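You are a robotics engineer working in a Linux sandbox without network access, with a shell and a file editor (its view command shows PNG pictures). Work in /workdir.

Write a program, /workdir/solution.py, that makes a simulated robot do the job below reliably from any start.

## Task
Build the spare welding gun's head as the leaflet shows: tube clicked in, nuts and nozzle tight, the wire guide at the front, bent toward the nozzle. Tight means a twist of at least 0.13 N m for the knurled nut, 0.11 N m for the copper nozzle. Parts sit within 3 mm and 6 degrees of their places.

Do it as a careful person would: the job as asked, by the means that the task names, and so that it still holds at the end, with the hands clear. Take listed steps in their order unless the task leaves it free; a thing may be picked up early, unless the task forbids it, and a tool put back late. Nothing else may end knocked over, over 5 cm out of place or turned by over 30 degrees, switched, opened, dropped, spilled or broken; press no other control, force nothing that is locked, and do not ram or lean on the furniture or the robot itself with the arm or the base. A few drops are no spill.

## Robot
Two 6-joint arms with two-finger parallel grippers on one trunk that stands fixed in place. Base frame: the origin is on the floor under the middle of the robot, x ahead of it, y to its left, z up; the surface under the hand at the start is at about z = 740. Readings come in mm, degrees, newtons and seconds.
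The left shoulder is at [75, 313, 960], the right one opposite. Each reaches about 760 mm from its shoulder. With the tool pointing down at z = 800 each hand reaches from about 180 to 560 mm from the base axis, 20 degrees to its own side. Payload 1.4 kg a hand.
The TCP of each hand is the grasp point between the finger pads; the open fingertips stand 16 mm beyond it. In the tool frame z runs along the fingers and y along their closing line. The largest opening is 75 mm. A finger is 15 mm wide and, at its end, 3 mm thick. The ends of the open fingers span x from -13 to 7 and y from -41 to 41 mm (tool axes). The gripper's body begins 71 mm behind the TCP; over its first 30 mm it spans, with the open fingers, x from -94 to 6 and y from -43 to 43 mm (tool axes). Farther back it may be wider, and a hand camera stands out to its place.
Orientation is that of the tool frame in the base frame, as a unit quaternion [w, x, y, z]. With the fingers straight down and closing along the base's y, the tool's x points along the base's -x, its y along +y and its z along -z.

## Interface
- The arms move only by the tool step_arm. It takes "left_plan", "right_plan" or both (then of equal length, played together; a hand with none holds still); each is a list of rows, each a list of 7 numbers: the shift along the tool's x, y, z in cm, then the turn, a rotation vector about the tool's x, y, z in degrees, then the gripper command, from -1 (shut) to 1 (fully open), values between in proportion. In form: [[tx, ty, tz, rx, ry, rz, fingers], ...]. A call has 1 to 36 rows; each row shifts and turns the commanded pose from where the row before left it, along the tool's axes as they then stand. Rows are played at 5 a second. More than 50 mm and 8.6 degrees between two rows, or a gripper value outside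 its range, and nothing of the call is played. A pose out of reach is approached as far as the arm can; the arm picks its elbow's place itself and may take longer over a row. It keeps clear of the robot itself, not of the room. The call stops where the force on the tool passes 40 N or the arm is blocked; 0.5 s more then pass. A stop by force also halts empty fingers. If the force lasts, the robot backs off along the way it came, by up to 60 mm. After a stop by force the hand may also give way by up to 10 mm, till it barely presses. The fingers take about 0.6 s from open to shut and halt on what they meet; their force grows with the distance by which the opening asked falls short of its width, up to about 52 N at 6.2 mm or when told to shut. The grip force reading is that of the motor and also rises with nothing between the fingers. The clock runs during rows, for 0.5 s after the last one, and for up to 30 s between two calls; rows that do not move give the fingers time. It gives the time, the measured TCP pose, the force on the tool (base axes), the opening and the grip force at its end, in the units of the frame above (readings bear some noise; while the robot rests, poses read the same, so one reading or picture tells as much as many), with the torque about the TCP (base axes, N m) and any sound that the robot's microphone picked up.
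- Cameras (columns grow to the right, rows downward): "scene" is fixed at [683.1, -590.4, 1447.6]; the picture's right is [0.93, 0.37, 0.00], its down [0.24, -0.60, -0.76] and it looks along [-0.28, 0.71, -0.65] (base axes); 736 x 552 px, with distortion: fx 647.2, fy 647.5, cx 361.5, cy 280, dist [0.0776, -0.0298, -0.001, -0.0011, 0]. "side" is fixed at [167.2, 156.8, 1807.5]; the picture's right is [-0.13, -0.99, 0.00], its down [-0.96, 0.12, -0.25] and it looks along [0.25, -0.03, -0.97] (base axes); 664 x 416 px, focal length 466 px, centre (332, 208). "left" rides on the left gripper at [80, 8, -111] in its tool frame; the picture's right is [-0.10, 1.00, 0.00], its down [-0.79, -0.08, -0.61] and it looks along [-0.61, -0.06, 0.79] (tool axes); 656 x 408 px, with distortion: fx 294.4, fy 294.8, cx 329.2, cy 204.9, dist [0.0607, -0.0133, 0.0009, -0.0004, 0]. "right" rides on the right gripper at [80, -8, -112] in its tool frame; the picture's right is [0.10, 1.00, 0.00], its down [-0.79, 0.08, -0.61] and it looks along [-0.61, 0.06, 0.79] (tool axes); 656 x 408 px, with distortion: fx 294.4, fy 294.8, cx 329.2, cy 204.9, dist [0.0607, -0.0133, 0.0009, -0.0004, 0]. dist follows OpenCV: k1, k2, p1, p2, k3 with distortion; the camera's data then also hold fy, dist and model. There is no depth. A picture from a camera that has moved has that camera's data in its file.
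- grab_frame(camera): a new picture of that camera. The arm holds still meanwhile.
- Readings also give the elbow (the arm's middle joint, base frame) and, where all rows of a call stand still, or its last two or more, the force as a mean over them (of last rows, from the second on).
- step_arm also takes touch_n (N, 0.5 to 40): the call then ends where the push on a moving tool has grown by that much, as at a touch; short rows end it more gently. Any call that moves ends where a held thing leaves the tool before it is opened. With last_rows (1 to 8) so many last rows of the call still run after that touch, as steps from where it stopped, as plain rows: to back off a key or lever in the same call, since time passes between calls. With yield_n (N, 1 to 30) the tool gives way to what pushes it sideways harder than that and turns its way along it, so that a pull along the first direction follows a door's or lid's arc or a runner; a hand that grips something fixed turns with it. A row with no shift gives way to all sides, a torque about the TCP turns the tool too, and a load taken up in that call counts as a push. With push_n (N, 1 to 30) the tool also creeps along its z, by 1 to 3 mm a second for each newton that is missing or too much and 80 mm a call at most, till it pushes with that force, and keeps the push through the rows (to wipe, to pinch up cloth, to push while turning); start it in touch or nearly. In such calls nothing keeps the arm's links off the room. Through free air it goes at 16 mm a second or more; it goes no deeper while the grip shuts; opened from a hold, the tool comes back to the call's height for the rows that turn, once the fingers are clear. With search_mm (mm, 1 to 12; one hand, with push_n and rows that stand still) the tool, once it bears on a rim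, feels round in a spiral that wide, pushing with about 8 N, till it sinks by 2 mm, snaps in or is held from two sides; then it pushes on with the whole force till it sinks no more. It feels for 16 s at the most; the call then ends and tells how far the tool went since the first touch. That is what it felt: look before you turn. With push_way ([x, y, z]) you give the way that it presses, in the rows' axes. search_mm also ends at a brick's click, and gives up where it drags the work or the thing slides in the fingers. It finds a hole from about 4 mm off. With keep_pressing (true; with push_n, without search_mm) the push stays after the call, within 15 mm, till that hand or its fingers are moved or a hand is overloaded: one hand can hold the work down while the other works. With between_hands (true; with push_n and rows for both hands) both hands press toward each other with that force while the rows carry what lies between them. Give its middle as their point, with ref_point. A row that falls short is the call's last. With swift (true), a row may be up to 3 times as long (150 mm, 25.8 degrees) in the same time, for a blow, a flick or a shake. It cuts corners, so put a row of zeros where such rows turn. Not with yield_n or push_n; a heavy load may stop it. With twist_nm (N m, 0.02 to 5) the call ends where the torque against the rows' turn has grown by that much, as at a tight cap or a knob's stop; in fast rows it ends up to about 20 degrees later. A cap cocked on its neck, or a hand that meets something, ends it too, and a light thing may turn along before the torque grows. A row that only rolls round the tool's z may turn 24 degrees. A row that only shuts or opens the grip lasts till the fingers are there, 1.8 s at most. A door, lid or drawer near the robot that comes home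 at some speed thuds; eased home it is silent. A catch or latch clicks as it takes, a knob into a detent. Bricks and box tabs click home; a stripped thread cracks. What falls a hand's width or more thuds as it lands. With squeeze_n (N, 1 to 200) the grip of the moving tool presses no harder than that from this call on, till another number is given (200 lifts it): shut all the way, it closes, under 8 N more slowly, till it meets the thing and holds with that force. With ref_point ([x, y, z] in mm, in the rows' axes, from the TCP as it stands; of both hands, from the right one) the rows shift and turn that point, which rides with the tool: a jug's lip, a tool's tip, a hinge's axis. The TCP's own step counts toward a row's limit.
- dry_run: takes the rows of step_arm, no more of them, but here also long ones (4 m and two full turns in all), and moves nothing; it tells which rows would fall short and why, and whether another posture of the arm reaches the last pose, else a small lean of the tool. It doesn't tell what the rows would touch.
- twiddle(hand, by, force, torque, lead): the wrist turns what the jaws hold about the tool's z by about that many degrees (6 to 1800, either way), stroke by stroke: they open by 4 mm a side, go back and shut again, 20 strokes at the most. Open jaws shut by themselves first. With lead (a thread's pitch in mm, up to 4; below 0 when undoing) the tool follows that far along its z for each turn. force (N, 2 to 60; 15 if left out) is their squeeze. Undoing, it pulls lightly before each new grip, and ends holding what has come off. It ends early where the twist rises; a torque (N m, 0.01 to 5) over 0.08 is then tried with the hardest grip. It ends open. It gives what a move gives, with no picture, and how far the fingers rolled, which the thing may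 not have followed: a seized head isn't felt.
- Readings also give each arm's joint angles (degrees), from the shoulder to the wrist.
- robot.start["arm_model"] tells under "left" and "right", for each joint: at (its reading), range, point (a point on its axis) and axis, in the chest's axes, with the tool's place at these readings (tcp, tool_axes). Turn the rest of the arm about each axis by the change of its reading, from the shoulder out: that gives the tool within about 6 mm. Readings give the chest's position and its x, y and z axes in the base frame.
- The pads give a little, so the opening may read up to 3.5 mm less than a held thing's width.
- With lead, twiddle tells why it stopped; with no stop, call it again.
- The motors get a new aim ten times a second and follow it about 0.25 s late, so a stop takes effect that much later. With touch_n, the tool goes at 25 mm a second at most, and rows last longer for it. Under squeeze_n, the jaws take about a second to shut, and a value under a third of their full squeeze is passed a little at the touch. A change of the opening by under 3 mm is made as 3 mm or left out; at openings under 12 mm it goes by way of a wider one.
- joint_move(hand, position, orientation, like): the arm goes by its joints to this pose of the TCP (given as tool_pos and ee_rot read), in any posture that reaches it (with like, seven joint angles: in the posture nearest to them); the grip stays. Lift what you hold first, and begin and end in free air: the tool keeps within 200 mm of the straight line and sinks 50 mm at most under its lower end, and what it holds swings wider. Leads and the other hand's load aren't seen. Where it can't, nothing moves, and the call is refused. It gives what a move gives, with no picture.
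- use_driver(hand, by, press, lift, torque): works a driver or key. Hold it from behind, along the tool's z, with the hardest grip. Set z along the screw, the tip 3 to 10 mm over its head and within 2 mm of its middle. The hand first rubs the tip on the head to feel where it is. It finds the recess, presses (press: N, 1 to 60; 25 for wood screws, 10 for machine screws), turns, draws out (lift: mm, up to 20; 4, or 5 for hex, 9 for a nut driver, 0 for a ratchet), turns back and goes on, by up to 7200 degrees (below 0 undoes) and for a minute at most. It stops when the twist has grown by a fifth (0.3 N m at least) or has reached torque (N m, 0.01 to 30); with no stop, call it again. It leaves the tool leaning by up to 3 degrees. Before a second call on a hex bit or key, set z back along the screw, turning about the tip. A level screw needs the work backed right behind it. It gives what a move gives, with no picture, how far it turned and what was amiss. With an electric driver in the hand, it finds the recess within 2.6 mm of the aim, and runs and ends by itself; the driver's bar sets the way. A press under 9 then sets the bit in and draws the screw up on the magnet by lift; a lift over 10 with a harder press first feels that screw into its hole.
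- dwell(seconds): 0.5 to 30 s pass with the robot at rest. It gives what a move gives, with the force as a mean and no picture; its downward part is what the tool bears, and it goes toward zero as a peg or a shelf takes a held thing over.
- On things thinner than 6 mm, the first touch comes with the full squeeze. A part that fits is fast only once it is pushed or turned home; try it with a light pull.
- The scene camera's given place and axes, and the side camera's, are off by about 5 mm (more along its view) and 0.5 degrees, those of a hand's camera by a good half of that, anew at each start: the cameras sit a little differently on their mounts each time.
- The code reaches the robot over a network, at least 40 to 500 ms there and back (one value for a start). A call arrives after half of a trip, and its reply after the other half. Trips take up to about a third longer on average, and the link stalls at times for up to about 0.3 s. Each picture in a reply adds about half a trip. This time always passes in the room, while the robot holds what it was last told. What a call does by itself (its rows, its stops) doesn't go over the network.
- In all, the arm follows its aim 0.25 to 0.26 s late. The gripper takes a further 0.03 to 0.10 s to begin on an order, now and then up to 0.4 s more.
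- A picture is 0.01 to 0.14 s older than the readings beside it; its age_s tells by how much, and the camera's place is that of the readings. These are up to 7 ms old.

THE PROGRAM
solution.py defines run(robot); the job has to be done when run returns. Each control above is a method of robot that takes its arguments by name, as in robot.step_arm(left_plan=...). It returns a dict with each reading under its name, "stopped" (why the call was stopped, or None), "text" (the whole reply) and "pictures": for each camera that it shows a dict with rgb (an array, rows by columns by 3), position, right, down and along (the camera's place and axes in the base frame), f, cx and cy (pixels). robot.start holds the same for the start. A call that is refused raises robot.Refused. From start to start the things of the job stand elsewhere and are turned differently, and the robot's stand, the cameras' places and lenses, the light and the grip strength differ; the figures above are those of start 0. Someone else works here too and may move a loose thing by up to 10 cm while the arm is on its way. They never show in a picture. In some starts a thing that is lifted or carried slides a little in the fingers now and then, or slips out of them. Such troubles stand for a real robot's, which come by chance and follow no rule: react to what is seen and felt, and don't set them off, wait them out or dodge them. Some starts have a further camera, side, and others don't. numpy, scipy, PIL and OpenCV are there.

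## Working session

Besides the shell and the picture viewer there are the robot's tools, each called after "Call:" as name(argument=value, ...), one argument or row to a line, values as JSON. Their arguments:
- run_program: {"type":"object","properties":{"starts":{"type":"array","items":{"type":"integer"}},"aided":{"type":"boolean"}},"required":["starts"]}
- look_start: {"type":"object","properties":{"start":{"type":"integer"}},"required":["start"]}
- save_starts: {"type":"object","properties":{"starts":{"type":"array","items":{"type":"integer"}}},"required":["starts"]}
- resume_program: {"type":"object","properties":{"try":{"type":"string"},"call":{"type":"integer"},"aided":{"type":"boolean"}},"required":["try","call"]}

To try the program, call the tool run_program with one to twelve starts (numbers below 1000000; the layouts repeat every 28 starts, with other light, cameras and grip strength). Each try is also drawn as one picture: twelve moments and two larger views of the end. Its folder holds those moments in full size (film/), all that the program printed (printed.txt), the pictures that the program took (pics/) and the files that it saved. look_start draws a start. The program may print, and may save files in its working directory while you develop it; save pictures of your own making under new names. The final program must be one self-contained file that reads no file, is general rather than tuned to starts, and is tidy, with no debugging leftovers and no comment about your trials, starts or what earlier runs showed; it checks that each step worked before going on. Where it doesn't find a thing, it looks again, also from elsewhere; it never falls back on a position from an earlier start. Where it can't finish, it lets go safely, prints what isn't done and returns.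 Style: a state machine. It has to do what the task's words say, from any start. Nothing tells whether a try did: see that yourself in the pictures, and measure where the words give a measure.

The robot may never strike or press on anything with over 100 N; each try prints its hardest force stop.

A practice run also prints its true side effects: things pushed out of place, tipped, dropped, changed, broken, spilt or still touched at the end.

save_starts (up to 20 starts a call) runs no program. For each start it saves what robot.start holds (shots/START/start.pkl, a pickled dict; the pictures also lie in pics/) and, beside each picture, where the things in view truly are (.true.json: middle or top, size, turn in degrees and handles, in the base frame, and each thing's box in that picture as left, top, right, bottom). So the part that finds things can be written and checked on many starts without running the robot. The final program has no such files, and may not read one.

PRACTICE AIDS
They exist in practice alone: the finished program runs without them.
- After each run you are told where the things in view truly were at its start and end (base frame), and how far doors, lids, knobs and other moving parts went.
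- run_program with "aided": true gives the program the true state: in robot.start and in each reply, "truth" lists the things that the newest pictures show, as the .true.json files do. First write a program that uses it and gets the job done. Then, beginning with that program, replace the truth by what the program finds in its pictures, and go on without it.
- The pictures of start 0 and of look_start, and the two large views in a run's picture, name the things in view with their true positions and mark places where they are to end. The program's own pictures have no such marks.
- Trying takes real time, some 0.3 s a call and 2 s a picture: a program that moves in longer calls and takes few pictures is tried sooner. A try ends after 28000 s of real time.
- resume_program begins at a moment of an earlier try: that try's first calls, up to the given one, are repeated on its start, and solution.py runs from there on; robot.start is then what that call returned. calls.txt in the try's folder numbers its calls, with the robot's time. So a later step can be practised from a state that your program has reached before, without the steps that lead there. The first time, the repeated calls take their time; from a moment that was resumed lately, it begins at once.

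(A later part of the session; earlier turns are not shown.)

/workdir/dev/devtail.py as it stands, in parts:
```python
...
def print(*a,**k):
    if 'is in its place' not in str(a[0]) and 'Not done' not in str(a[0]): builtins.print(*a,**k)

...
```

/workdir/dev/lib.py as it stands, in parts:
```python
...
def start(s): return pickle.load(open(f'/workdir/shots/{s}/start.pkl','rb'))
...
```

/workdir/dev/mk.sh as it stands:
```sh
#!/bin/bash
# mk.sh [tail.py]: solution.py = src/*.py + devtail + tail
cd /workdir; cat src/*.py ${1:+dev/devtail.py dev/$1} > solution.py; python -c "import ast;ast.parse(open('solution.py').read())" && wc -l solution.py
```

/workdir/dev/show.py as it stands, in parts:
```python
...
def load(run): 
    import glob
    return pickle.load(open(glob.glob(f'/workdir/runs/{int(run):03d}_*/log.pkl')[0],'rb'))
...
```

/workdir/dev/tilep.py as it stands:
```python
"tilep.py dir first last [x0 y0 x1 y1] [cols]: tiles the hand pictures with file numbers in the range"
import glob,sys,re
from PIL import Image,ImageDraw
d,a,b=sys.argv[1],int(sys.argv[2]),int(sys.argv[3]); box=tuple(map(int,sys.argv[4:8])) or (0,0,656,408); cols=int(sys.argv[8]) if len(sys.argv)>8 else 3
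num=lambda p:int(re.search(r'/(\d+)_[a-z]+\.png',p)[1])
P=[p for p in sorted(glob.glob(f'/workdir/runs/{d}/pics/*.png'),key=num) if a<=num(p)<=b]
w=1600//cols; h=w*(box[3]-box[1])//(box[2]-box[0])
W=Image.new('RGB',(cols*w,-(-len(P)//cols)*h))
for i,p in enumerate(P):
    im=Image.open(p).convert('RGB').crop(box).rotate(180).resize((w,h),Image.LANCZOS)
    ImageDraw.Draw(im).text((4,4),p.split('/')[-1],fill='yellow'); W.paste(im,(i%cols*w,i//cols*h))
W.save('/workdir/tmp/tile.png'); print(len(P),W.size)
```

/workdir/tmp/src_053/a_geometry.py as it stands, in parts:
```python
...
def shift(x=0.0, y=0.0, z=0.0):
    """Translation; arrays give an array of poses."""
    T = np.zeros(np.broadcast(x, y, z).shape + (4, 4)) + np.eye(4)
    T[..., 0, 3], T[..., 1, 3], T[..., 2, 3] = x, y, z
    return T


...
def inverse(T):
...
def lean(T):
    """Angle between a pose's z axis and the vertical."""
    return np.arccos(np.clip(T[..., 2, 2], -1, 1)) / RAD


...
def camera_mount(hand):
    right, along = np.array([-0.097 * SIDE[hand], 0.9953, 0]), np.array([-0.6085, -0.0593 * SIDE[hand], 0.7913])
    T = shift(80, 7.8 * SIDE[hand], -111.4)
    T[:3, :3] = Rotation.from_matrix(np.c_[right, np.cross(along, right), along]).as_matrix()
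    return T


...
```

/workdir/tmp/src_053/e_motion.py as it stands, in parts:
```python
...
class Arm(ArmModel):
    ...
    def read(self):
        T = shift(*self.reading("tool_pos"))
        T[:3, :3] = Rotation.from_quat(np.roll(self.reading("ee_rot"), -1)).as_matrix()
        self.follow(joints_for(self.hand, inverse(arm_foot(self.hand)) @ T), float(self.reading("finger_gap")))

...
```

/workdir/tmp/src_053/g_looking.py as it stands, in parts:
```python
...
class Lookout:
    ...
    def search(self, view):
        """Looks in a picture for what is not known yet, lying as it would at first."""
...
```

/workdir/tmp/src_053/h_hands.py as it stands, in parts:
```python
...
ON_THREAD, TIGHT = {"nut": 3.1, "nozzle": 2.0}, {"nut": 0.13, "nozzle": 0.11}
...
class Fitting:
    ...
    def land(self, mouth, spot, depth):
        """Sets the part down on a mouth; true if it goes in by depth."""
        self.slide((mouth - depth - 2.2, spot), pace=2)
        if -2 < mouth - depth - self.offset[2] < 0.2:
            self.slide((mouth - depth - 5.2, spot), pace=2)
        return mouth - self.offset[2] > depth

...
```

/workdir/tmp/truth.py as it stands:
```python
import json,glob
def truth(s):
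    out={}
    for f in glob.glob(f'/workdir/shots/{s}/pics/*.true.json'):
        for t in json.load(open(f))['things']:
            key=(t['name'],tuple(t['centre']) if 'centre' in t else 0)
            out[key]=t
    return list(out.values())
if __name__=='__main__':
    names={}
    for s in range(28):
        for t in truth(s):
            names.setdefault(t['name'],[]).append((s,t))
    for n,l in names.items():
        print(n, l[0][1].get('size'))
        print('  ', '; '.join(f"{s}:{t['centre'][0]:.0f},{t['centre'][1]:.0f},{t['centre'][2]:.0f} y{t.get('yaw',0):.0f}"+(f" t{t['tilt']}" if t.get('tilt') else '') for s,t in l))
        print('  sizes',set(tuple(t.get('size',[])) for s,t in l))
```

View /workdir/tmp/tile.png

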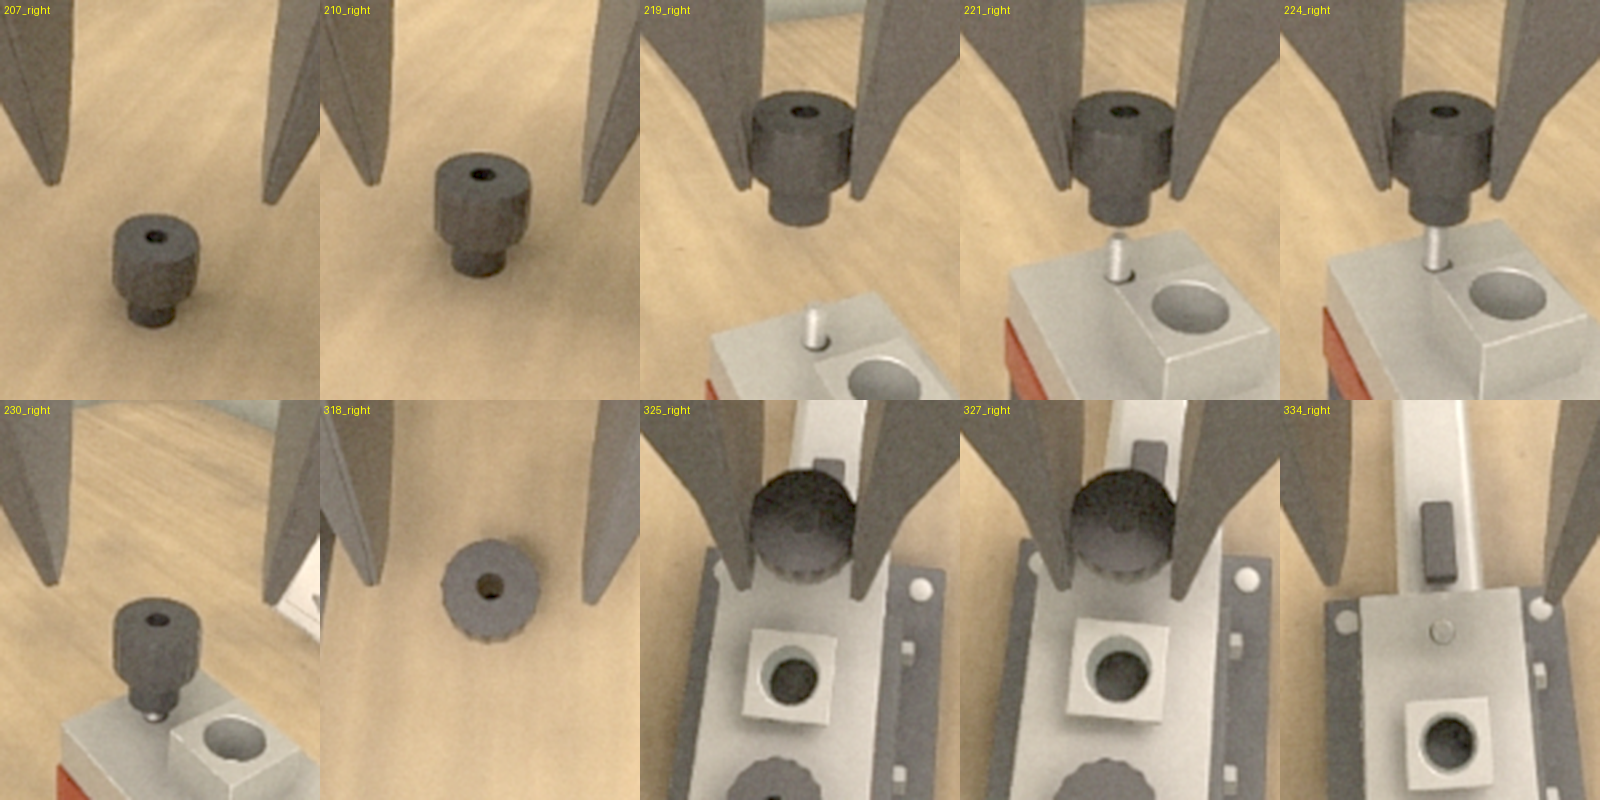

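```bash
cd /workdir; d=runs/053_start415; grep -n joint_move $d/calls.txt; ls $d/pics | grep png | sort -n | sed -n 50,140p | sed 's/.png//;s/_right/r/;s/_left/l/' | tr '\n' ' '; echo; python - <<'E'
import glob,re,collections
# grasps used for fitting in the logged runs: part, tilt, and what followed
R=collections.defaultdict(list)
for d in sorted(glob.glob('/workdir/runs/0[345]*_start*')):
    try: L=open(d+'/trace.txt').read().split('\n')
    except Exception: continue
    if int(d.split('/')[-1][:3])<44: continue
    for i,l in enumerate(L):
        m=re.match(r'  (left|right) width (\S+) open \S+ tilt (\S+)->(\S+) tcp \[(.*?)\] FIT',l)
        if m:
            name=re.sub(r'.*PLAN ','',L[i-1]); tr=[]; n=0
            for k in L[i+1:]:
                if ' PLAN ' in k or 'NEXT_PART' in k: break
                if 'TROUBLE' in k: tr.append(k.split('TROUBLE ')[1][:45])
                n+=' hover ' in k
            R[name].append((d[-12:],float(m[4]),m[5],n,tr))
for name in ('knurled nut','copper nozzle','scale tube','wire guide','guide arm'):
    c=collections.Counter(r[1] for r in R[name]); print(name,sorted(c.items()))
    for r in R[name]:
        if any(w in t for t in r[4] for w in ('thread','brought','not go','not sit','stick','beside')): print('   ',r)
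E
```

```text
293:293 751.0 s joint_move
336:336 842.9 s joint_move
348:348 878.8 s joint_move
362:362 926.2 s joint_move
394:394 1023.8 s joint_move
407:407 1067.8 s joint_move
426:426 1118.1 s joint_move
621:621 1660.0 s joint_move
200l 202l 204l 207l 210l 217l 220l 223l 232l 234l 237l 243l 245l 249l 335l 339r 345l 347l 349l 352l 355l 362l 364l 366l 368l 372l 374l 376l 381l 389l 396l 403r 405r 407r 411l 418r 420r 422r 425l 433r 435r 437r 439r 442r 452r 454r 456r 459l 467r 469r 471r 473r 476r 485r 487r 489r 493l 496l 504l 506l 508l 512l 514l 520l 524r 527r 607r 609r 612r 621r 623r 625r 627r 629r 638r 642l 645l 647l 654l 656l 658l 660l 670l 673r 676r 688r 690r 692r 695l 698l 706l 
knurled nut [(0.0, 3), (10.0, 10), (20.0, 21), (24.0, 19), (28.0, 46), (30.0, 7), (32.0, 30), (36.0, 4), (40.0, 10), (50.0, 2), (80.0, 2), (90.0, 2)]
    ('/048_start51', 28.0, '-5.6 -3.2 22.9', 19, ['the knurled nut does not sit in its place v89'])
    ('/050_start66', 90.0, '8.0 13.9 13.0', 13, ['the knurled nut has missed its thread v100 fr'])
    ('/050_start69', 28.0, '4.6 4.6 22.9', 0, ['the knurled nut slipped out of the fingers v5', 'the knurled nut does not sit in its place v63'])
    ('/050_start73', 90.0, '-4.1 15.5 13.0', 5, ['the knurled nut has missed its thread v91 cov'])
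copper nozzle [(20.0, 2), (24.0, 8), (25.0, 1), (28.0, 14), (30.0, 2), (32.0, 14), (40.0, 1), (60.0, 11), (79.0, 1), (80.0, 9), (90.0, 7), (100.0, 1)]
    ('/049_start64', 30.0, '1.6 -6.1 21.9', 15, ['the copper nozzle cannot be brought over its ', 'the left arm did not get to its goal v182 gun', 'the left arm did not get to its goal v182 gun'])
    ('/049_start64', 80.0, '0.0 7.2 6.2', 1, ['the copper nozzle does not sit in its place v'])
    ('/049_start67', 32.0, '-5.1 -8.8 19.5', 19, ['the copper nozzle cannot be brought over its '])
    ('/050_start70', 80.0, '4.2 15.6 11.4', 2, ['the copper nozzle cannot be brought over its '])
scale tube [(20.0, 1), (24.0, 1), (25.0, 2), (28.0, 7), (29.0, 5), (32.0, 25), (33.0, 2), (36.0, 13), (40.0, 9), (44.0, 4), (50.0, 1), (52.0, 1), (56.0, 2), (60.0, 2), (70.0, 1), (80.0, 2), (90.0, 2)]
    ('/049_start53', 52.0, '-9.8 9.8 58.3', 1, ['the scale tube cannot be brought over its pla'])
    ('/050_start65', 40.0, '0.0 10.0 62.0', 20, ['the scale tube does not go on v142 gun q0.88 '])
    ('/050_start66', 40.0, '0.0 10.0 62.0', 20, ['the scale tube does not go on v156 gun q0.87 '])
    ('/050_start73', 90.0, '0.0 16.0 48.0', 1, ['the scale tube cannot be brought over its pla'])
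wire guide [(28.0, 2), (29.0, 1), (30.0, 3), (32.0, 37), (33.0, 1), (36.0, 1), (40.0, 2), (44.0, 7), (48.0, 1), (60.0, 11), (61.0, 1), (80.0, 1)]
    ('/046_start31', 60.0, '14.9 -0.0 38.3', 4, ['the wire guide sticks in its socket v114 knur'])
    ('/046_start31', 60.0, '14.9 -0.0 38.3', 17, ['the wire guide sticks in its socket v135 knur'])
    ('/050_start65', 32.0, '-0.0 -9.1 42.8', 0, ['the wire guide slipped out of the fingers v16', 'the wire guide does not sit in its place v169'])
    ('/050_start66', 32.0, '-0.0 -9.1 42.8', 0, ['the wire guide slipped out of the fingers v20', 'the wire guide does not sit in its place v209'])
    ('/050_start68', 32.0, '-0.0 -9.1 42.8', 0, ['the wire guide slipped out of the fingers v11', 'the wire guide does not sit in its place v118'])
    ('/050_start72', 80.0, '16.1 -0.0 32.8', 2, ['the wire guide does not sit in its place v120'])
    ('/050_start74', 60.0, '13.1 -0.0 37.3', 2, ['the wire guide does not sit in its place v156'])
guide arm [(10.0, 3), (11.0, 1), (20.0, 2), (24.0, 1), (28.0, 14), (32.0, 39), (36.0, 6), (40.0, 5), (44.0, 1), (56.0, 1)]
    ('/048_start61', 32.0, '-0.0 -39.1 19.2', 72, ['the guide arm does not go onto the boss v126 ', 'the guide arm does not go onto the boss v162 '])
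    ('051_start105', 36.0, '-0.0 -41.0 19.0', 17, ['the guide arm does not go onto the boss v123 '])
    ('051_start106', 28.0, '-0.0 -39.3 19.4', 18, ['the guide arm does not go onto the boss v111 ', 'the guide arm does not go onto the boss v136 '])
```

```bash
cd /workdir; python dev/tilep.py 053_start415 345 425 200 60 460 290 6; sed -n 280,345p runs/053_start415/calls.txt | awk '{printf "%s:%s%s ",$1,$2,substr($4,1,1)}'
```

```text
23 (1596, 940)
280:699.7s 281:703.1s 282:704.8s 283:707.4s 284:709.7s 285:710.9s 286:712.5s 287:713.8s 288:716.2s 289:716.7g 290:743.1s 291:748.8s 292:749.2g 293:751.0j 294:752.6s 295:755.1s 296:759.8s 297:763.6s 298:764.1g 299:767.4s 300:768.0g 301:772.0s 302:772.5g 303:785.2s 304:785.7g 305:787.5s 306:788.9s 307:789.4g 308:791.1s 309:792.3s 310:793.5s 311:795.1s 312:796.5s 313:802.7s 314:803.2g 315:806.0s 316:806.4g 317:809.2s 318:809.7g 319:812.5s 320:813.0g 321:815.8s 322:817.2s 323:819.9s 324:820.3g 325:822.9s 326:823.3g 327:826.1s 328:826.6g 329:829.3s 330:830.9s 331:833.6s 332:834.1g 333:837.0s 334:838.5s 335:841.7s 336:842.9j 337:844.5s 338:846.5s 339:853.5s 340:854.0g 341:856.5s 342:857.9s 343:859.3s 344:861.6s 345:875.2s 
```

View /workdir/tmp/tile.png

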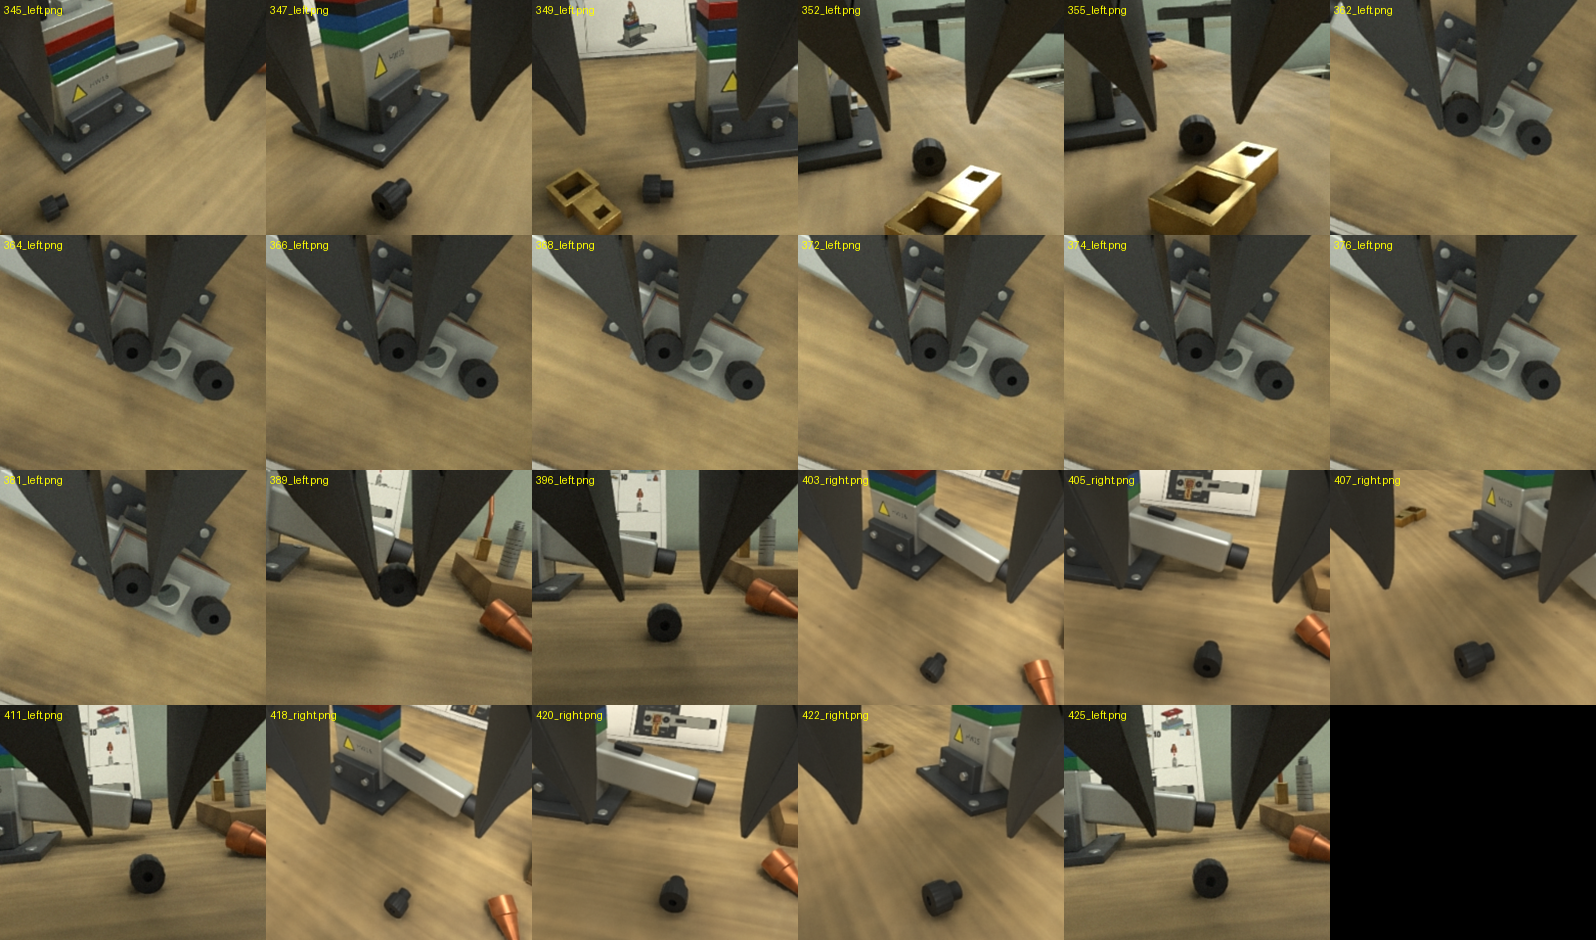

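```bash
cd /workdir; python - <<'E'
import glob,re,collections,pickle,numpy as np
R=collections.defaultdict(list)
for d in sorted(glob.glob('/workdir/runs/0[345]*_start*')):
    if int(d.split('/')[-1][:3])<38: continue
    try: L=open(d+'/trace.txt').read().split('\n'); LOG={r['call']:r for r in pickle.load(open(d+'/log.pkl','rb'))}
    except Exception: continue
    for i,l in enumerate(L):
        m=re.match(r'  (left|right) width (\S+) open \S+ tilt (\S+)->(\S+) tcp \[(.*?)\] FIT',l)
        if m:
            name=re.sub(r'.*PLAN ','',L[i-1]); tr=[]; H=[]; land=[]
            for k in L[i+1:]:
                if ' PLAN ' in k or 'NEXT_PART' in k: break
                if 'TROUBLE' in k: tr.append(k.split('TROUBLE ')[1][:45])
                if ' hover ' in k: H.append(int(re.search(r'\[(\d+)\]',k)[1]))
                if ' start_ ' in k: land.append(k)
            if H and H[0] in LOG:
                T=LOG[H[0]]['tool'][m[1]=='right']; t=np.degrees(np.arctan2(-T[2,0],-T[2,2]))
                R[name if 'lens' not in name and 'glass' not in name and 'frame' not in name and 'plate' not in name else 'plate'].append((d.split('/')[-1],round(t/10)*10,len(H),tr,land))
for name in R:
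    print(name)
    for t in sorted({r[1] for r in R[name]}):
        S=[r for r in R[name] if r[1]==t]
        print('  ',t,len(S),'hovers mean %.1f'%np.mean([r[2] for r in S]),'troubles',sum(any('slipped' not in x for x in r[3]) for r in S),[r[0] for r in S if t<5 and name!='plate'])
for r in R['knurled nut']:
    if r[1]<5: print(r[0],r[1],r[2],[x[:60] for x in r[4]])
E
```

```text
guide arm
   -10 1 hovers mean 2.0 troubles 0 ['051_start108']
   10 3 hovers mean 1.3 troubles 0 []
   20 3 hovers mean 3.0 troubles 0 []
   30 37 hovers mean 5.8 troubles 2 []
   40 11 hovers mean 5.0 troubles 1 []
   60 1 hovers mean 1.0 troubles 0 []
copper nozzle
   -60 8 hovers mean 2.4 troubles 1 ['046_start28', '047_start45', '049_start54', '050_start73', '051_start107', '051_start108', '051_start111', '051_start112']
   -30 1 hovers mean 15.0 troubles 1 ['049_start64']
   -20 1 hovers mean 2.0 troubles 0 ['049_start58']
   20 7 hovers mean 2.3 troubles 0 []
   30 22 hovers mean 3.5 troubles 1 []
   80 8 hovers mean 2.9 troubles 2 []
   90 5 hovers mean 2.6 troubles 0 []
   100 1 hovers mean 2.0 troubles 0 []
plate
   -30 5 hovers mean 6.8 troubles 0 []
   -20 26 hovers mean 2.2 troubles 0 []
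   -10 20 hovers mean 2.5 troubles 0 []
   0 15 hovers mean 1.5 troubles 0 []
   10 2 hovers mean 3.0 troubles 0 []
   20 38 hovers mean 2.1 troubles 0 []
   30 147 hovers mean 2.5 troubles 0 []
   40 71 hovers mean 2.5 troubles 0 []
   50 6 hovers mean 3.3 troubles 1 []
   60 1 hovers mean 4.0 troubles 1 []
knurled nut
   -40 3 hovers mean 2.3 troubles 0 ['048_start54', '049_start54', '049_start60']
   -30 6 hovers mean 2.8 troubles 1 ['047_start32', '048_start55', '048_start61', '049_start60', '050_start75', '051_start116']
   -20 11 hovers mean 3.3 troubles 0 ['046_start43', '048_start49', '048_start50', '048_start52', '049_start63', '049_start64', '050_start74', '051_start104', '051_start105', '051_start106', '051_start108']
   -10 9 hovers mean 3.1 troubles 0 ['047_start36', '048_start53', '048_start53', '049_start53', '049_start53', '049_start56', '051_start109', '051_start109', '051_start112']
   0 2 hovers mean 1.5 troubles 0 ['047_start32', '051_start116']
   20 26 hovers mean 3.2 troubles 0 []
   30 56 hovers mean 3.1 troubles 2 []
   40 4 hovers mean 1.5 troubles 0 []
   80 1 hovers mean 16.0 troubles 0 []
   90 2 hovers mean 9.0 troubles 2 []
scale tube
   -60 1 hovers mean 4.0 troubles 0 ['048_start52']
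   -50 1 hovers mean 6.0 troubles 0 ['048_start48']
   -40 5 hovers mean 5.0 troubles 1 ['049_start58', '050_start65', '050_start68', '050_start72', '050_start73']
   -30 1 hovers mean 20.0 troubles 1 ['050_start66']
   20 3 hovers mean 3.3 troubles 0 []
   30 27 hovers mean 3.0 troubles 0 []
   40 9 hovers mean 2.3 troubles 0 []
   60 3 hovers mean 2.7 troubles 0 []
   70 2 hovers mean 1.5 troubles 1 []
   80 2 hovers mean 1.5 troubles 0 []
   90 2 hovers mean 1.0 troubles 1 []
wire guide
   -40 1 hovers mean 1.0 troubles 0 ['050_start74']
   -30 3 hovers mean 1.3 troubles 0 ['047_start32', '050_start70', '051_start116']
   30 25 hovers mean 3.1 troubles 0 []
   40 7 hovers mean 3.1 troubles 0 []
   50 1 hovers mean 1.0 troubles 0 []
   60 9 hovers mean 8.2 troubles 3 []
   80 1 hovers mean 2.0 troubles 1 []
046_start43 -20 7 []
047_start32 -30 3 []
047_start32 0 2 []
047_start36 -10 6 []
048_start49 -20 6 []
048_start50 -20 11 []
048_start52 -20 3 []
048_start53 -10 6 []
048_start53 -10 3 []
048_start54 -40 4 []
048_start55 -30 7 []
048_start61 -30 4 []
049_start53 -10 2 ['  [210] start_ off [-0.3 0.6 16.5] rot [1.0 -0.6 -10.9] lead', '  [211] start_ off [-0.6 -0.5 -5.4] rot [-0.4 -0.1 -11.9] le']
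049_start53 -10 2 ['  [239] start_ off [0.3 0.2 16.8] rot [1.1 -0.7 -10.9] lead ', '  [240] start_ off [-0.4 -0.5 -5.7] rot [-0.3 0.5 -12.0] lea']
049_start54 -40 2 ['  [239] start_ off [-1.5 1.9 18.3] rot [3.1 1.3 -7.9] lead [', '  [240] start_ off [-0.6 0.5 -4.3] rot [1.3 0.7 -8.3] lead [']
049_start56 -10 3 ['  [184] start_ off [0.1 0.3 17.3] rot [0.9 -0.6 -10.5] lead ', '  [185] start_ off [-0.4 -0.6 -5.1] rot [-0.4 0.2 -11.9] lea']
049_start60 -40 1 ['  [302] start_ off [1.5 -0.3 16.9] rot [-1.4 -2.2 -9.9] lead', '  [303] start_ off [0.7 0.0 -5.3] rot [-0.4 -0.3 -11.8] lead']
049_start60 -30 1 ['  [327] start_ off [-1.1 2.2 16.0] rot [2.4 1.1 -12.4] lead ', '  [328] start_ off [-1.7 0.4 -6.8] rot [0.5 0.8 -12.1] lead ']
049_start63 -20 1 ['  [240] start_ off [0.2 0.4 16.8] rot [0.4 -1.0 -10.9] lead ', '  [241] start_ off [-1.3 0.2 -5.7] rot [-0.4 0.2 -11.6] lead']
049_start64 -20 2 ['  [308] start_ off [-0.2 0.2 16.1] rot [0.4 -1.0 -10.7] lead', '  [309] start_ off [-0.4 -0.1 -6.5] rot [-0.1 -0.2 -12.2] le']
050_start74 -20 1 ['  [279] start_ off [0.5 0.8 17.4] rot [0.4 -1.1 -7.3] lead [', '  [280] start_ off [-0.5 1.2 -4.9] rot [1.3 -0.4 -10.9] lead']
050_start75 -30 1 ['  [285] start_ off [1.2 1.4 17.2] rot [1.4 -1.0 -7.7] lead [', '  [286] start_ off [0.1 0.3 -5.5] rot [-0.2 -0.2 -9.3] lead ']
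051_start104 -20 1 ['  [347] start_ off [-0.9 -0.6 15.7] rot [0.3 1.9 -7.5] lead ', '  [348] start_ off [-0.2 -0.4 -7.5] rot [-0.2 0.6 -8.3] lead']
051_start105 -20 1 ['  [182] start_ off [0.3 -0.0 17.6] rot [0.1 -0.9 -10.8] lead', '  [183] start_ off [0.1 -0.2 -5.8] rot [-0.5 -0.5 -12.2] lea']
051_start106 -20 2 ['  [203] start_ off [-0.3 0.8 16.5] rot [0.8 -0.6 -10.7] lead', '  [204] start_ off [-0.9 -0.5 -6.1] rot [-0.2 0.2 -12.1] lea']
051_start108 -20 1 ['  [294] start_ off [-0.3 -0.2 14.8] rot [0.2 1.1 -11.7] lead', '  [295] start_ off [1.0 -0.8 -7.7] rot [-0.3 0.3 -11.9] lead']
051_start109 -10 1 ['  [215] start_ off [-0.2 0.7 16.8] rot [0.9 -1.0 -11.3] lead', '  [216] start_ off [-0.5 -0.6 -4.9] rot [-0.5 -0.2 -11.9] le']
051_start109 -10 3 ['  [321] start_ off [-0.3 0.1 16.2] rot [0.5 -0.5 -11.4] lead', '  [322] start_ off [-1.4 -0.5 -5.8] rot [-0.8 0.1 -12.1] lea']
051_start112 -10 2 ['  [202] start_ off [-0.5 0.4 16.8] rot [0.9 -0.6 -10.7] lead', '  [203] start_ off [-1.0 -0.2 -5.7] rot [-0.1 0.3 -11.5] lea']
051_start116 0 1 ['  [185] start_ off [-0.4 0.8 17.6] rot [1.1 -0.5 -11.0] lead', '  [186] start_ off [-1.6 -0.1 -4.7] rot [0.2 0.1 -11.7] lead']
051_start116 -30 1 ['  [284] start_ off [-0.5 1.8 16.4] rot [2.7 0.9 -12.1] lead ', '  [285] start_ off [-0.9 0.6 -6.0] rot [0.6 0.6 -11.9] lead ']
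```

```bash
cd /workdir; for d in 053_start156 053_start413 052_start148; do echo $d; grep joint_move runs/$d/calls.txt; python - <<E
import glob,re
calls=[l.split() for l in open('runs/$d/calls.txt')]
G=[c for c in calls if c[3]=='grab_frame']
num=lambda p:int(re.search(r'/(\d+)_[a-z]+\.png',p)[1])
P=[p for p in sorted(glob.glob('runs/$d/pics/*.png'),key=num) if num(p)>0]
print(len(G),len(P))
for j in [int(c[0]) for c in calls if c[3]=='joint_move']:
    print(j,[(g[0],p.split('/')[-1][:-4]) for g,p in zip(G,P) if j-45<int(g[0])<j+12])
E
done
```

```text
053_start156
521 1194.0 s joint_move
621 1371.1 s joint_move
633 1405.4 s joint_move
191 191
521 [('477', '534_right'), ('480', '537_right'), ('482', '539_right'), ('484', '541_right'), ('487', '544_right'), ('490', '547_right'), ('493', '550_right'), ('496', '553_right'), ('498', '555_right'), ('500', '557_right'), ('503', '561_right'), ('506', '564_right'), ('514', '572_right'), ('516', '574_right'), ('518', '576_right'), ('520', '578_right'), ('525', '583_right'), ('527', '585_right'), ('530', '588_right'), ('532', '590_right')]
621 [('578', '638_right'), ('581', '641_right'), ('584', '644_right'), ('587', '647_right'), ('590', '650_right'), ('592', '652_right'), ('594', '654_right'), ('597', '657_right'), ('599', '659_right'), ('601', '661_right'), ('603', '663_right'), ('606', '666_right'), ('614', '675_right'), ('616', '677_right'), ('618', '679_right'), ('620', '681_right'), ('625', '686_right'), ('632', '693_left')]
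633 [('590', '650_right'), ('592', '652_right'), ('594', '654_right'), ('597', '657_right'), ('599', '659_right'), ('601', '661_right'), ('603', '663_right'), ('606', '666_right'), ('614', '675_right'), ('616', '677_right'), ('618', '679_right'), ('620', '681_right'), ('625', '686_right'), ('632', '693_left'), ('638', '699_right'), ('640', '701_right'), ('642', '703_right')]
053_start413
485 1023.0 s joint_move
489 1028.5 s joint_move
490 1029.3 s joint_move
134 134
485 [('444', '497_right'), ('446', '499_right'), ('449', '502_right'), ('457', '510_right'), ('459', '512_right'), ('461', '515_right'), ('463', '517_right'), ('465', '519_right'), ('468', '522_right'), ('470', '524_right'), ('472', '526_right'), ('475', '529_right'), ('478', '532_right'), ('480', '534_right'), ('482', '536_right'), ('484', '538_right'), ('494', '548_right')]
489 [('446', '499_right'), ('449', '502_right'), ('457', '510_right'), ('459', '512_right'), ('461', '515_right'), ('463', '517_right'), ('465', '519_right'), ('468', '522_right'), ('470', '524_right'), ('472', '526_right'), ('475', '529_right'), ('478', '532_right'), ('480', '534_right'), ('482', '536_right'), ('484', '538_right'), ('494', '548_right')]
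490 [('446', '499_right'), ('449', '502_right'), ('457', '510_right'), ('459', '512_right'), ('461', '515_right'), ('463', '517_right'), ('465', '519_right'), ('468', '522_right'), ('470', '524_right'), ('472', '526_right'), ('475', '529_right'), ('478', '532_right'), ('480', '534_right'), ('482', '536_right'), ('484', '538_right'), ('494', '548_right')]
052_start148
292 689.2 s joint_move
428 1086.2 s joint_move
121 121
292 [('289', '336_left'), ('291', '339_left'), ('296', '344_left'), ('298', '346_left'), ('300', '348_left'), ('302', '351_left')]
428 [('405', '460_left'), ('408', '463_right'), ('411', '467_right'), ('419', '475_right'), ('421', '477_right'), ('423', '479_right'), ('425', '481_right'), ('427', '483_right'), ('432', '488_right'), ('434', '490_right'), ('436', '492_right'), ('438', '494_right')]
```

```bash
cd /workdir; python dev/tilep.py 053_start156 500 693 190 50 470 300 9; cp tmp/tile.png tmp/tile156.png; python dev/tilep.py 053_start413 495 560 190 50 470 300 7
```

```text
67 (1593, 1264)
19 (1596, 609)
```

View /workdir/tmp/tile156.png

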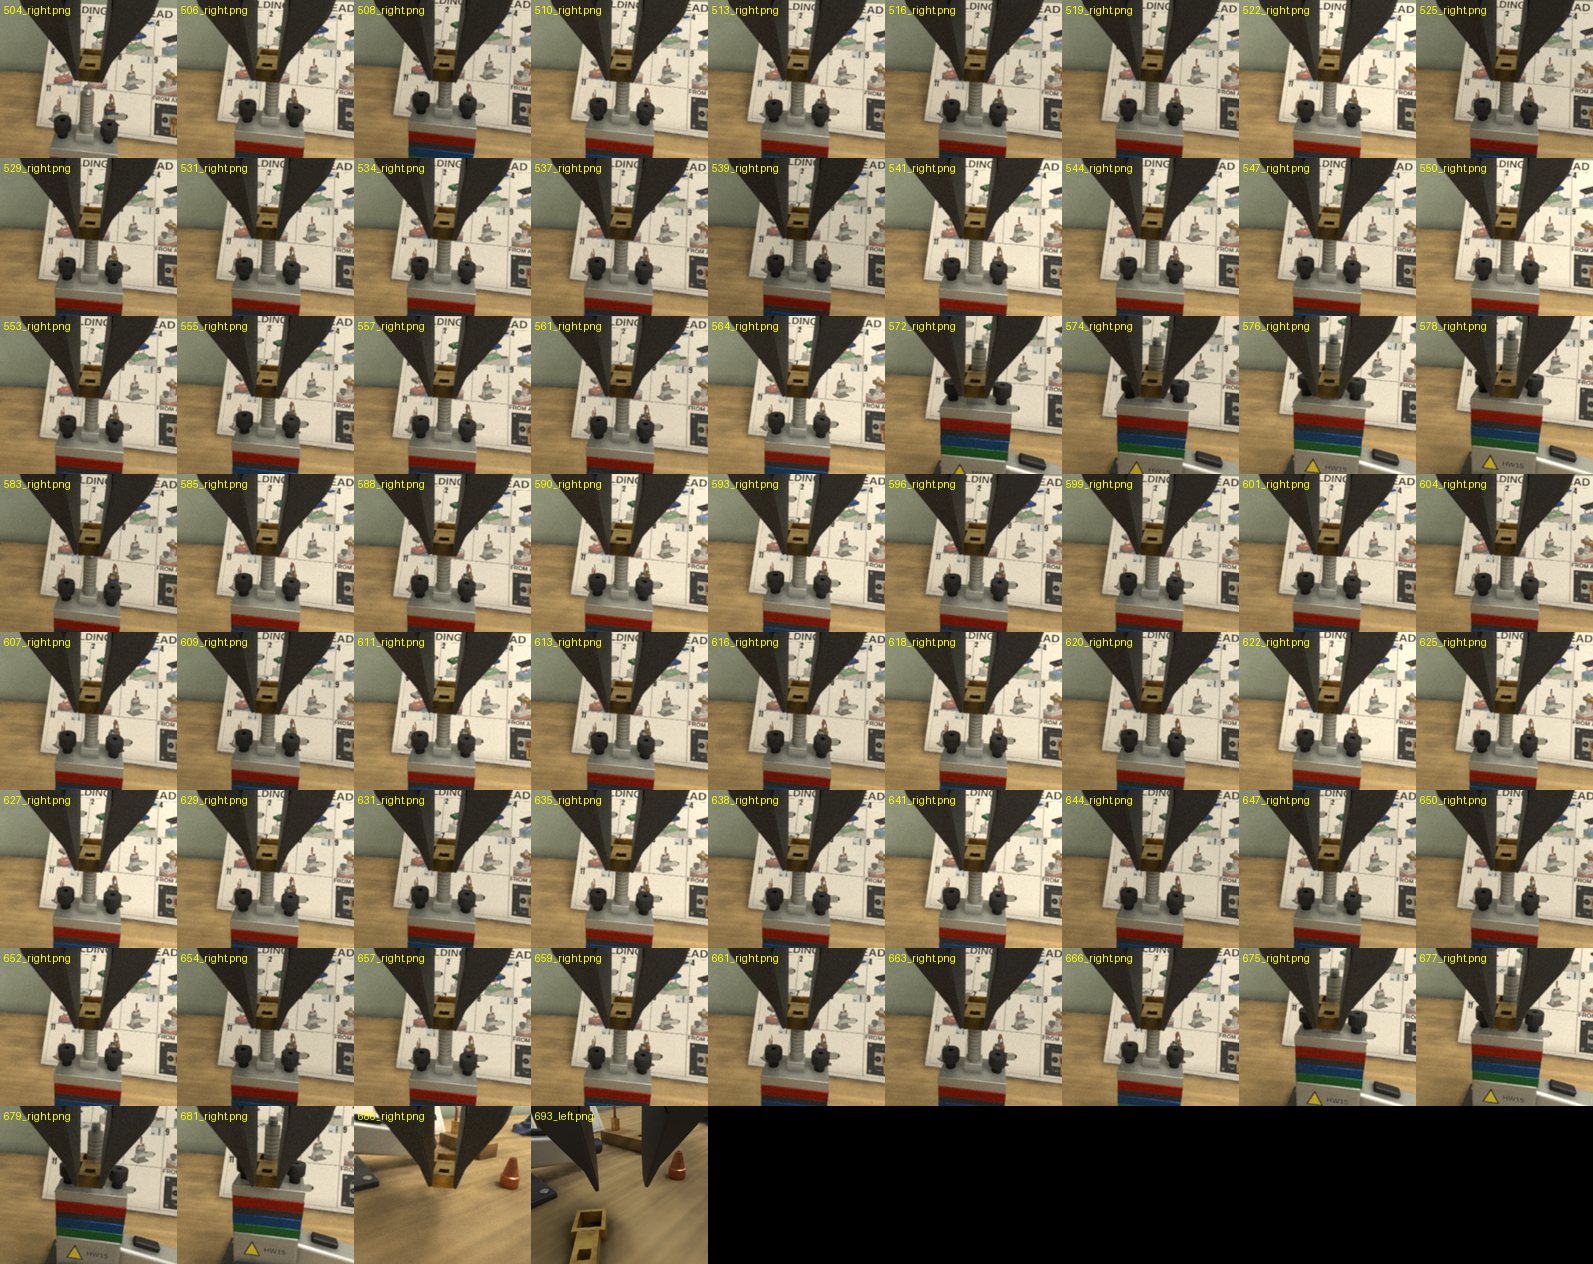

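View /workdir/tmp/tile.png

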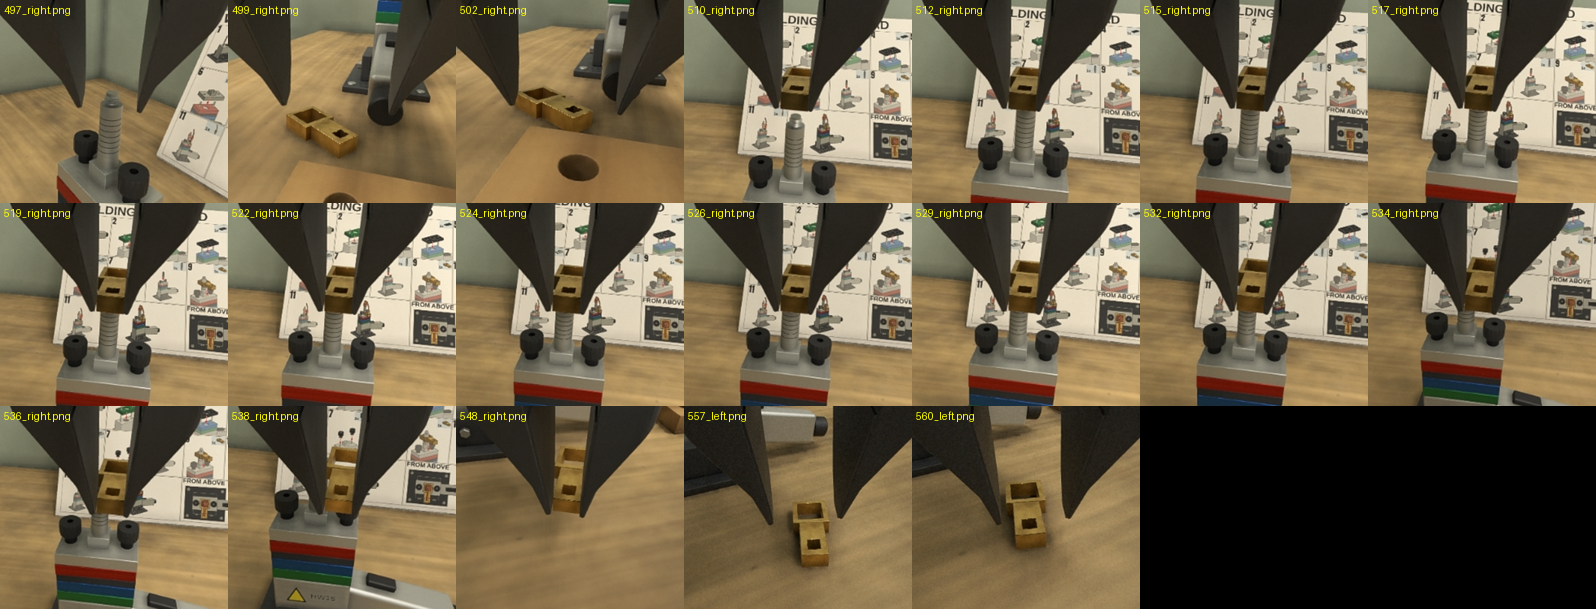

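```bash
cd /workdir; cat > solution.py <<'E'
import numpy as np
def run(robot):
    def show(tag,r):
        print(tag,'t',r['t'],r['right_tool_pos'],r['right_ee_rot'],r['right_wrist_force'],r['right_finger_gap'])
        for t in r.get('truth',[]):
            if 'nut' in t['name'] or 'front' in t['name']: print('   ',{k:t[k] for k in t if k not in('box','handles')})
    show('start',robot.start); print(robot.start['text'][-600:])
    for cam in ('right','scene'):
        show(cam,robot.grab_frame(camera=cam))
E
```

```text
(no output)
```

Call:
resume_program(
  try="053_start412",
  call=286,
  aided=true,
)

```text
start 412: the program crashed; ended at 618 s after 1 calls; force stops 0; side effects: gh nut0 is still touched; picture: runs/054_start412/film.png
truly, at the start (base frame, mm): collimator lens middle [329.0, 85.0, 746.0], turned 111.0 degrees; focus lens middle [453.0, 62.0, 746.0], turned -158.0 degrees; seal frame middle [612.0, -147.0, 744.0], turned 77.0 degrees; cover glass middle [422.0, 194.0, 746.0], turned 125.0 degrees; front plate middle [554.0, 142.0, 752.0], turned -103.0 degrees; guide arm middle [599.0, -52.0, 746.0], turned -23.0 degrees; wire guide middle [561.0, -332.0, 800.0], turned -90.0 degrees; knurled nut middle [285.0, -123.0, 750.0], turned -11.0 degrees; knurled nut middle [397.0, -55.0, 750.0], turned 23.0 degrees; scale tube middle [483.0, -332.0, 783.0], turned -90.0 degrees; copper nozzle middle [357.0, -196.0, 758.0], turned -56.0 degrees
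truly, at the end (base frame, mm): collimator lens middle [498.0, -83.0, 828.0], turned 90.0 degrees; focus lens middle [498.0, -83.0, 840.0], turned -90.0 degrees; seal frame middle [498.0, -83.0, 850.0], turned 90.0 degrees; cover glass middle [498.0, -82.0, 861.0], turned 90.0 degrees; front plate middle [498.0, -83.0, 879.0], turned -90.0 degrees; guide arm middle [599.0, -52.0, 746.0], turned -23.0 degrees; wire guide middle [561.0, -332.0, 800.0], turned -90.0 degrees; knurled nut middle [498.0, -109.0, 899.0], turned 159.0 degrees; knurled nut middle [498.0, -56.0, 889.0], turned -49.0 degrees; scale tube middle [483.0, -332.0, 783.0], turned -90.0 degrees; copper nozzle middle [357.0, -196.0, 758.0], turned -56.0 degrees; gun leaflet middle [801.0, -107.0, 873.0], turned -93.0 degrees
start t 617.8 [501.3, -110.0, 903.9] [-0.134, 0.76, 0.627, 0.109] [-0.7, -0.7, -0.8] 18.5
    {'name': 'front plate', 'centre': [498.0, -83.0, 879.0], 'size': [72.0, 40.0, 24.0], 'yaw': -90.0, 'tilt': 0, 'foot_top_z': [867.0, 891.0]}
    {'name': 'knurled nut', 'centre': [498.0, -109.0, 899.0], 'size': [20.0, 20.0, 21.0], 'yaw': 159.0, 'tilt': 1, 'foot_top_z': [888.0, 910.0]}
    {'name': 'knurled nut', 'centre': [498.0, -56.0, 889.0], 'size': [20.0, 20.0, 21.0], 'yaw': -49.0, 'tilt': 0, 'foot_top_z': [879.0, 900.0]}
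finger_gap: 57.4
left_finger_force: 0.1
left_joint angles: [-19.9, -11.7, 0.0, 99.6, 65.2, 89.9, 0.1]
left_elbow: [28.0, 288.0, 1218.2]
right_tool_pos: [501.3, -110.0, 903.9]
right_ee_rot: [-0.134, 0.76, 0.627, 0.109]
right_wrist_force: [-0.7, -0.7, -0.8]
right_moment: [0.06, -0.02, 0.06]
right_finger_gap: 18.5
right_finger_force: 52.6
right_joint angles: [12.1, 39.9, 0.0, 73.8, 62.2, 70.5, 113.8]
right_elbow: [245.1, -260.0, 1163.1]
right joints allow a turn about the tool's z of: [0.0, -240.0]
chest position: [-0.1, -0.0, 960.0]
chest axes: [[1.0, 0.0, 0.0], [0.0, 1.0, 0.0], [0.0, 0.0, 1.0]]
Traceback (most recent call last):
  File "solution.py", line 9, in run
    show(cam,robot.grab_frame(camera=cam))
    ~~~~^^^^^^^^^^^^^^^^^^^^^^^^^^^^^^^^^^
  File "solution.py", line 4, in show
    print(tag,'t',r['t'],r['right_tool_pos'],r['right_ee_rot'],r['right_wrist_force'],r['right_finger_gap'])
                  ~^^^^^
KeyError: 't'
```

```bash
cd /workdir; cp solution.py dev/probe.py; dev/mk.sh; cd dev; python - <<'E'
exec(open('lib.py').read())
import json,re
for n in ('221','224','230','325','327','334'):
    j=json.load(open(f'/workdir/runs/053_start412/pics/{n}_right.json'))
    C=shift(*j['position']); C[:3,:3]=np.c_[j['right'],j['down'],j['along']]
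    T=C@inverse(camera_mount('right')); print(n,T[:3,3],180-lean(T))
# all logged thread starts: depth under the press, depth after easing off, and the command's lead then
rows=[]
for d in sorted(glob.glob('/workdir/runs/0[45]*_start*')):
    try: L=open(d+'/trace.txt').read().split('\n')
    except Exception: continue
    for i,l in enumerate(L):
        if ' start_ ' in l and ' start_ ' in L[i-1]:
            g=lambda s,k:[float(x) for x in re.search(k+r' \[(.*?)\]',s)[1].split()]
            name=[x for x in L[:i] if ' FIT ' in x and x.startswith('[')][-1].split('FIT ')[1]
            lands=[x for x in L[i-3:i] if ' land ' in x]
            dep=ON_THREAD['nut' if 'nut' in name else 'nozzle']
            rows.append((name,d[-12:],len(lands),dep+(2.2 if len(lands)==1 else 5.2)-g(lands[-1],'off')[2],24-g(L[i-1],'off')[2],-g(l,'off')[2],g(l,'lead')[2],g(L[i-1],' F')[2],g(l,' F')[2]))
for name in ('knurled nut','copper nozzle'):
    A=np.array([r[2:] for r in rows if r[0]==name]); print(name,len(A),'cols: lands, depth landed, pressed, eased, lead, F pressed, F eased')
    print(np.percentile(A,[0,5,25,50,75,95,100],0))
    for r in sorted([r for r in rows if r[0]==name],key=lambda r:r[5])[:6]: print('  ',r[1],np.array(r[2:]))
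E
```

```text
2286 solution.py
221 [498.59 -64.14 909.62] 25.722152717671435
224 [498.71 -65.18 907.55] 25.500917534762607
230 [487.13 -78.5  934.75] 25.12103536035403
325 [ 500.7  -108.95  928.58] 19.58798534673508
327 [ 502.83 -108.78  911.83] 19.58983459576055
334 [ 500.48 -122.91  936.02] 19.324484461972332
knurled nut 62 cols: lands, depth landed, pressed, eased, lead, F pressed, F eased
[[ 1.    3.4   4.4   3.4  -1.    1.5  -7.4 ]
 [ 1.    3.51  4.61  3.8   0.76  2.51 -5.4 ]
 [ 1.    4.03  5.3   4.1   4.62  3.7  -4.2 ]
 [ 1.    4.35  5.7   4.3   6.45  4.85 -3.65]
 [ 1.    4.8   6.55  4.9   7.28  6.35 -3.12]
 [ 2.    5.89  7.89  6.48  8.8   8.18 -1.91]
 [ 2.    6.4   9.2   7.7  10.1  11.2  -0.2 ]]
   /049_start58 [ 1.   4.4  5.7  3.4  6.7  5.3 -7.4]
   /050_start68 [ 1.   4.3  5.5  3.6  4.8  6.8 -1.9]
   /050_start68 [ 1.   4.1  5.4  3.6  6.6  3.4 -2. ]
   /049_start64 [ 1.   3.5  5.   3.8  5.   4.1 -4.8]
   /050_start72 [ 1.   4.2  5.1  3.8  4.9  6.8 -4.1]
   /049_start67 [ 1.   4.3  4.6  3.9  6.5  5.3 -5.3]
copper nozzle 27 cols: lands, depth landed, pressed, eased, lead, F pressed, F eased
[[ 1.    2.1   3.6   0.7   0.9  -0.8  -8.3 ]
 [ 1.    2.13  3.83  1.57  2.34  1.   -6.1 ]
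 [ 1.    2.5   4.45  2.6   4.15  2.45 -4.45]
 [ 1.    3.2   4.9   3.2   5.4   3.5  -2.7 ]
 [ 1.5   3.8   5.35  3.8   7.3   4.7  -1.95]
 [ 2.    4.17  5.94  5.07  8.97  7.31 -1.23]
 [ 2.    4.4  24.6   6.8  15.8  10.3  -0.6 ]]
   /049_start58 [ 2.   2.2  4.4  0.7  6.4  2.7 -3.8]
   051_start108 [ 1.   2.2  3.8  1.3  4.8  2.3 -1.3]
   /050_start73 [ 1.   2.9  3.9  2.2  4.7  5.5 -1.2]
   /050_start68 [ 1.   4.1  4.8  2.3  3.5  3.5 -5.3]
   /050_start74 [ 1.   4.1  5.5  2.3  6.9  0.7 -6.1]
   /049_start53 [ 1.   2.3  5.3  2.5  0.9  5.8 -4.6]
```

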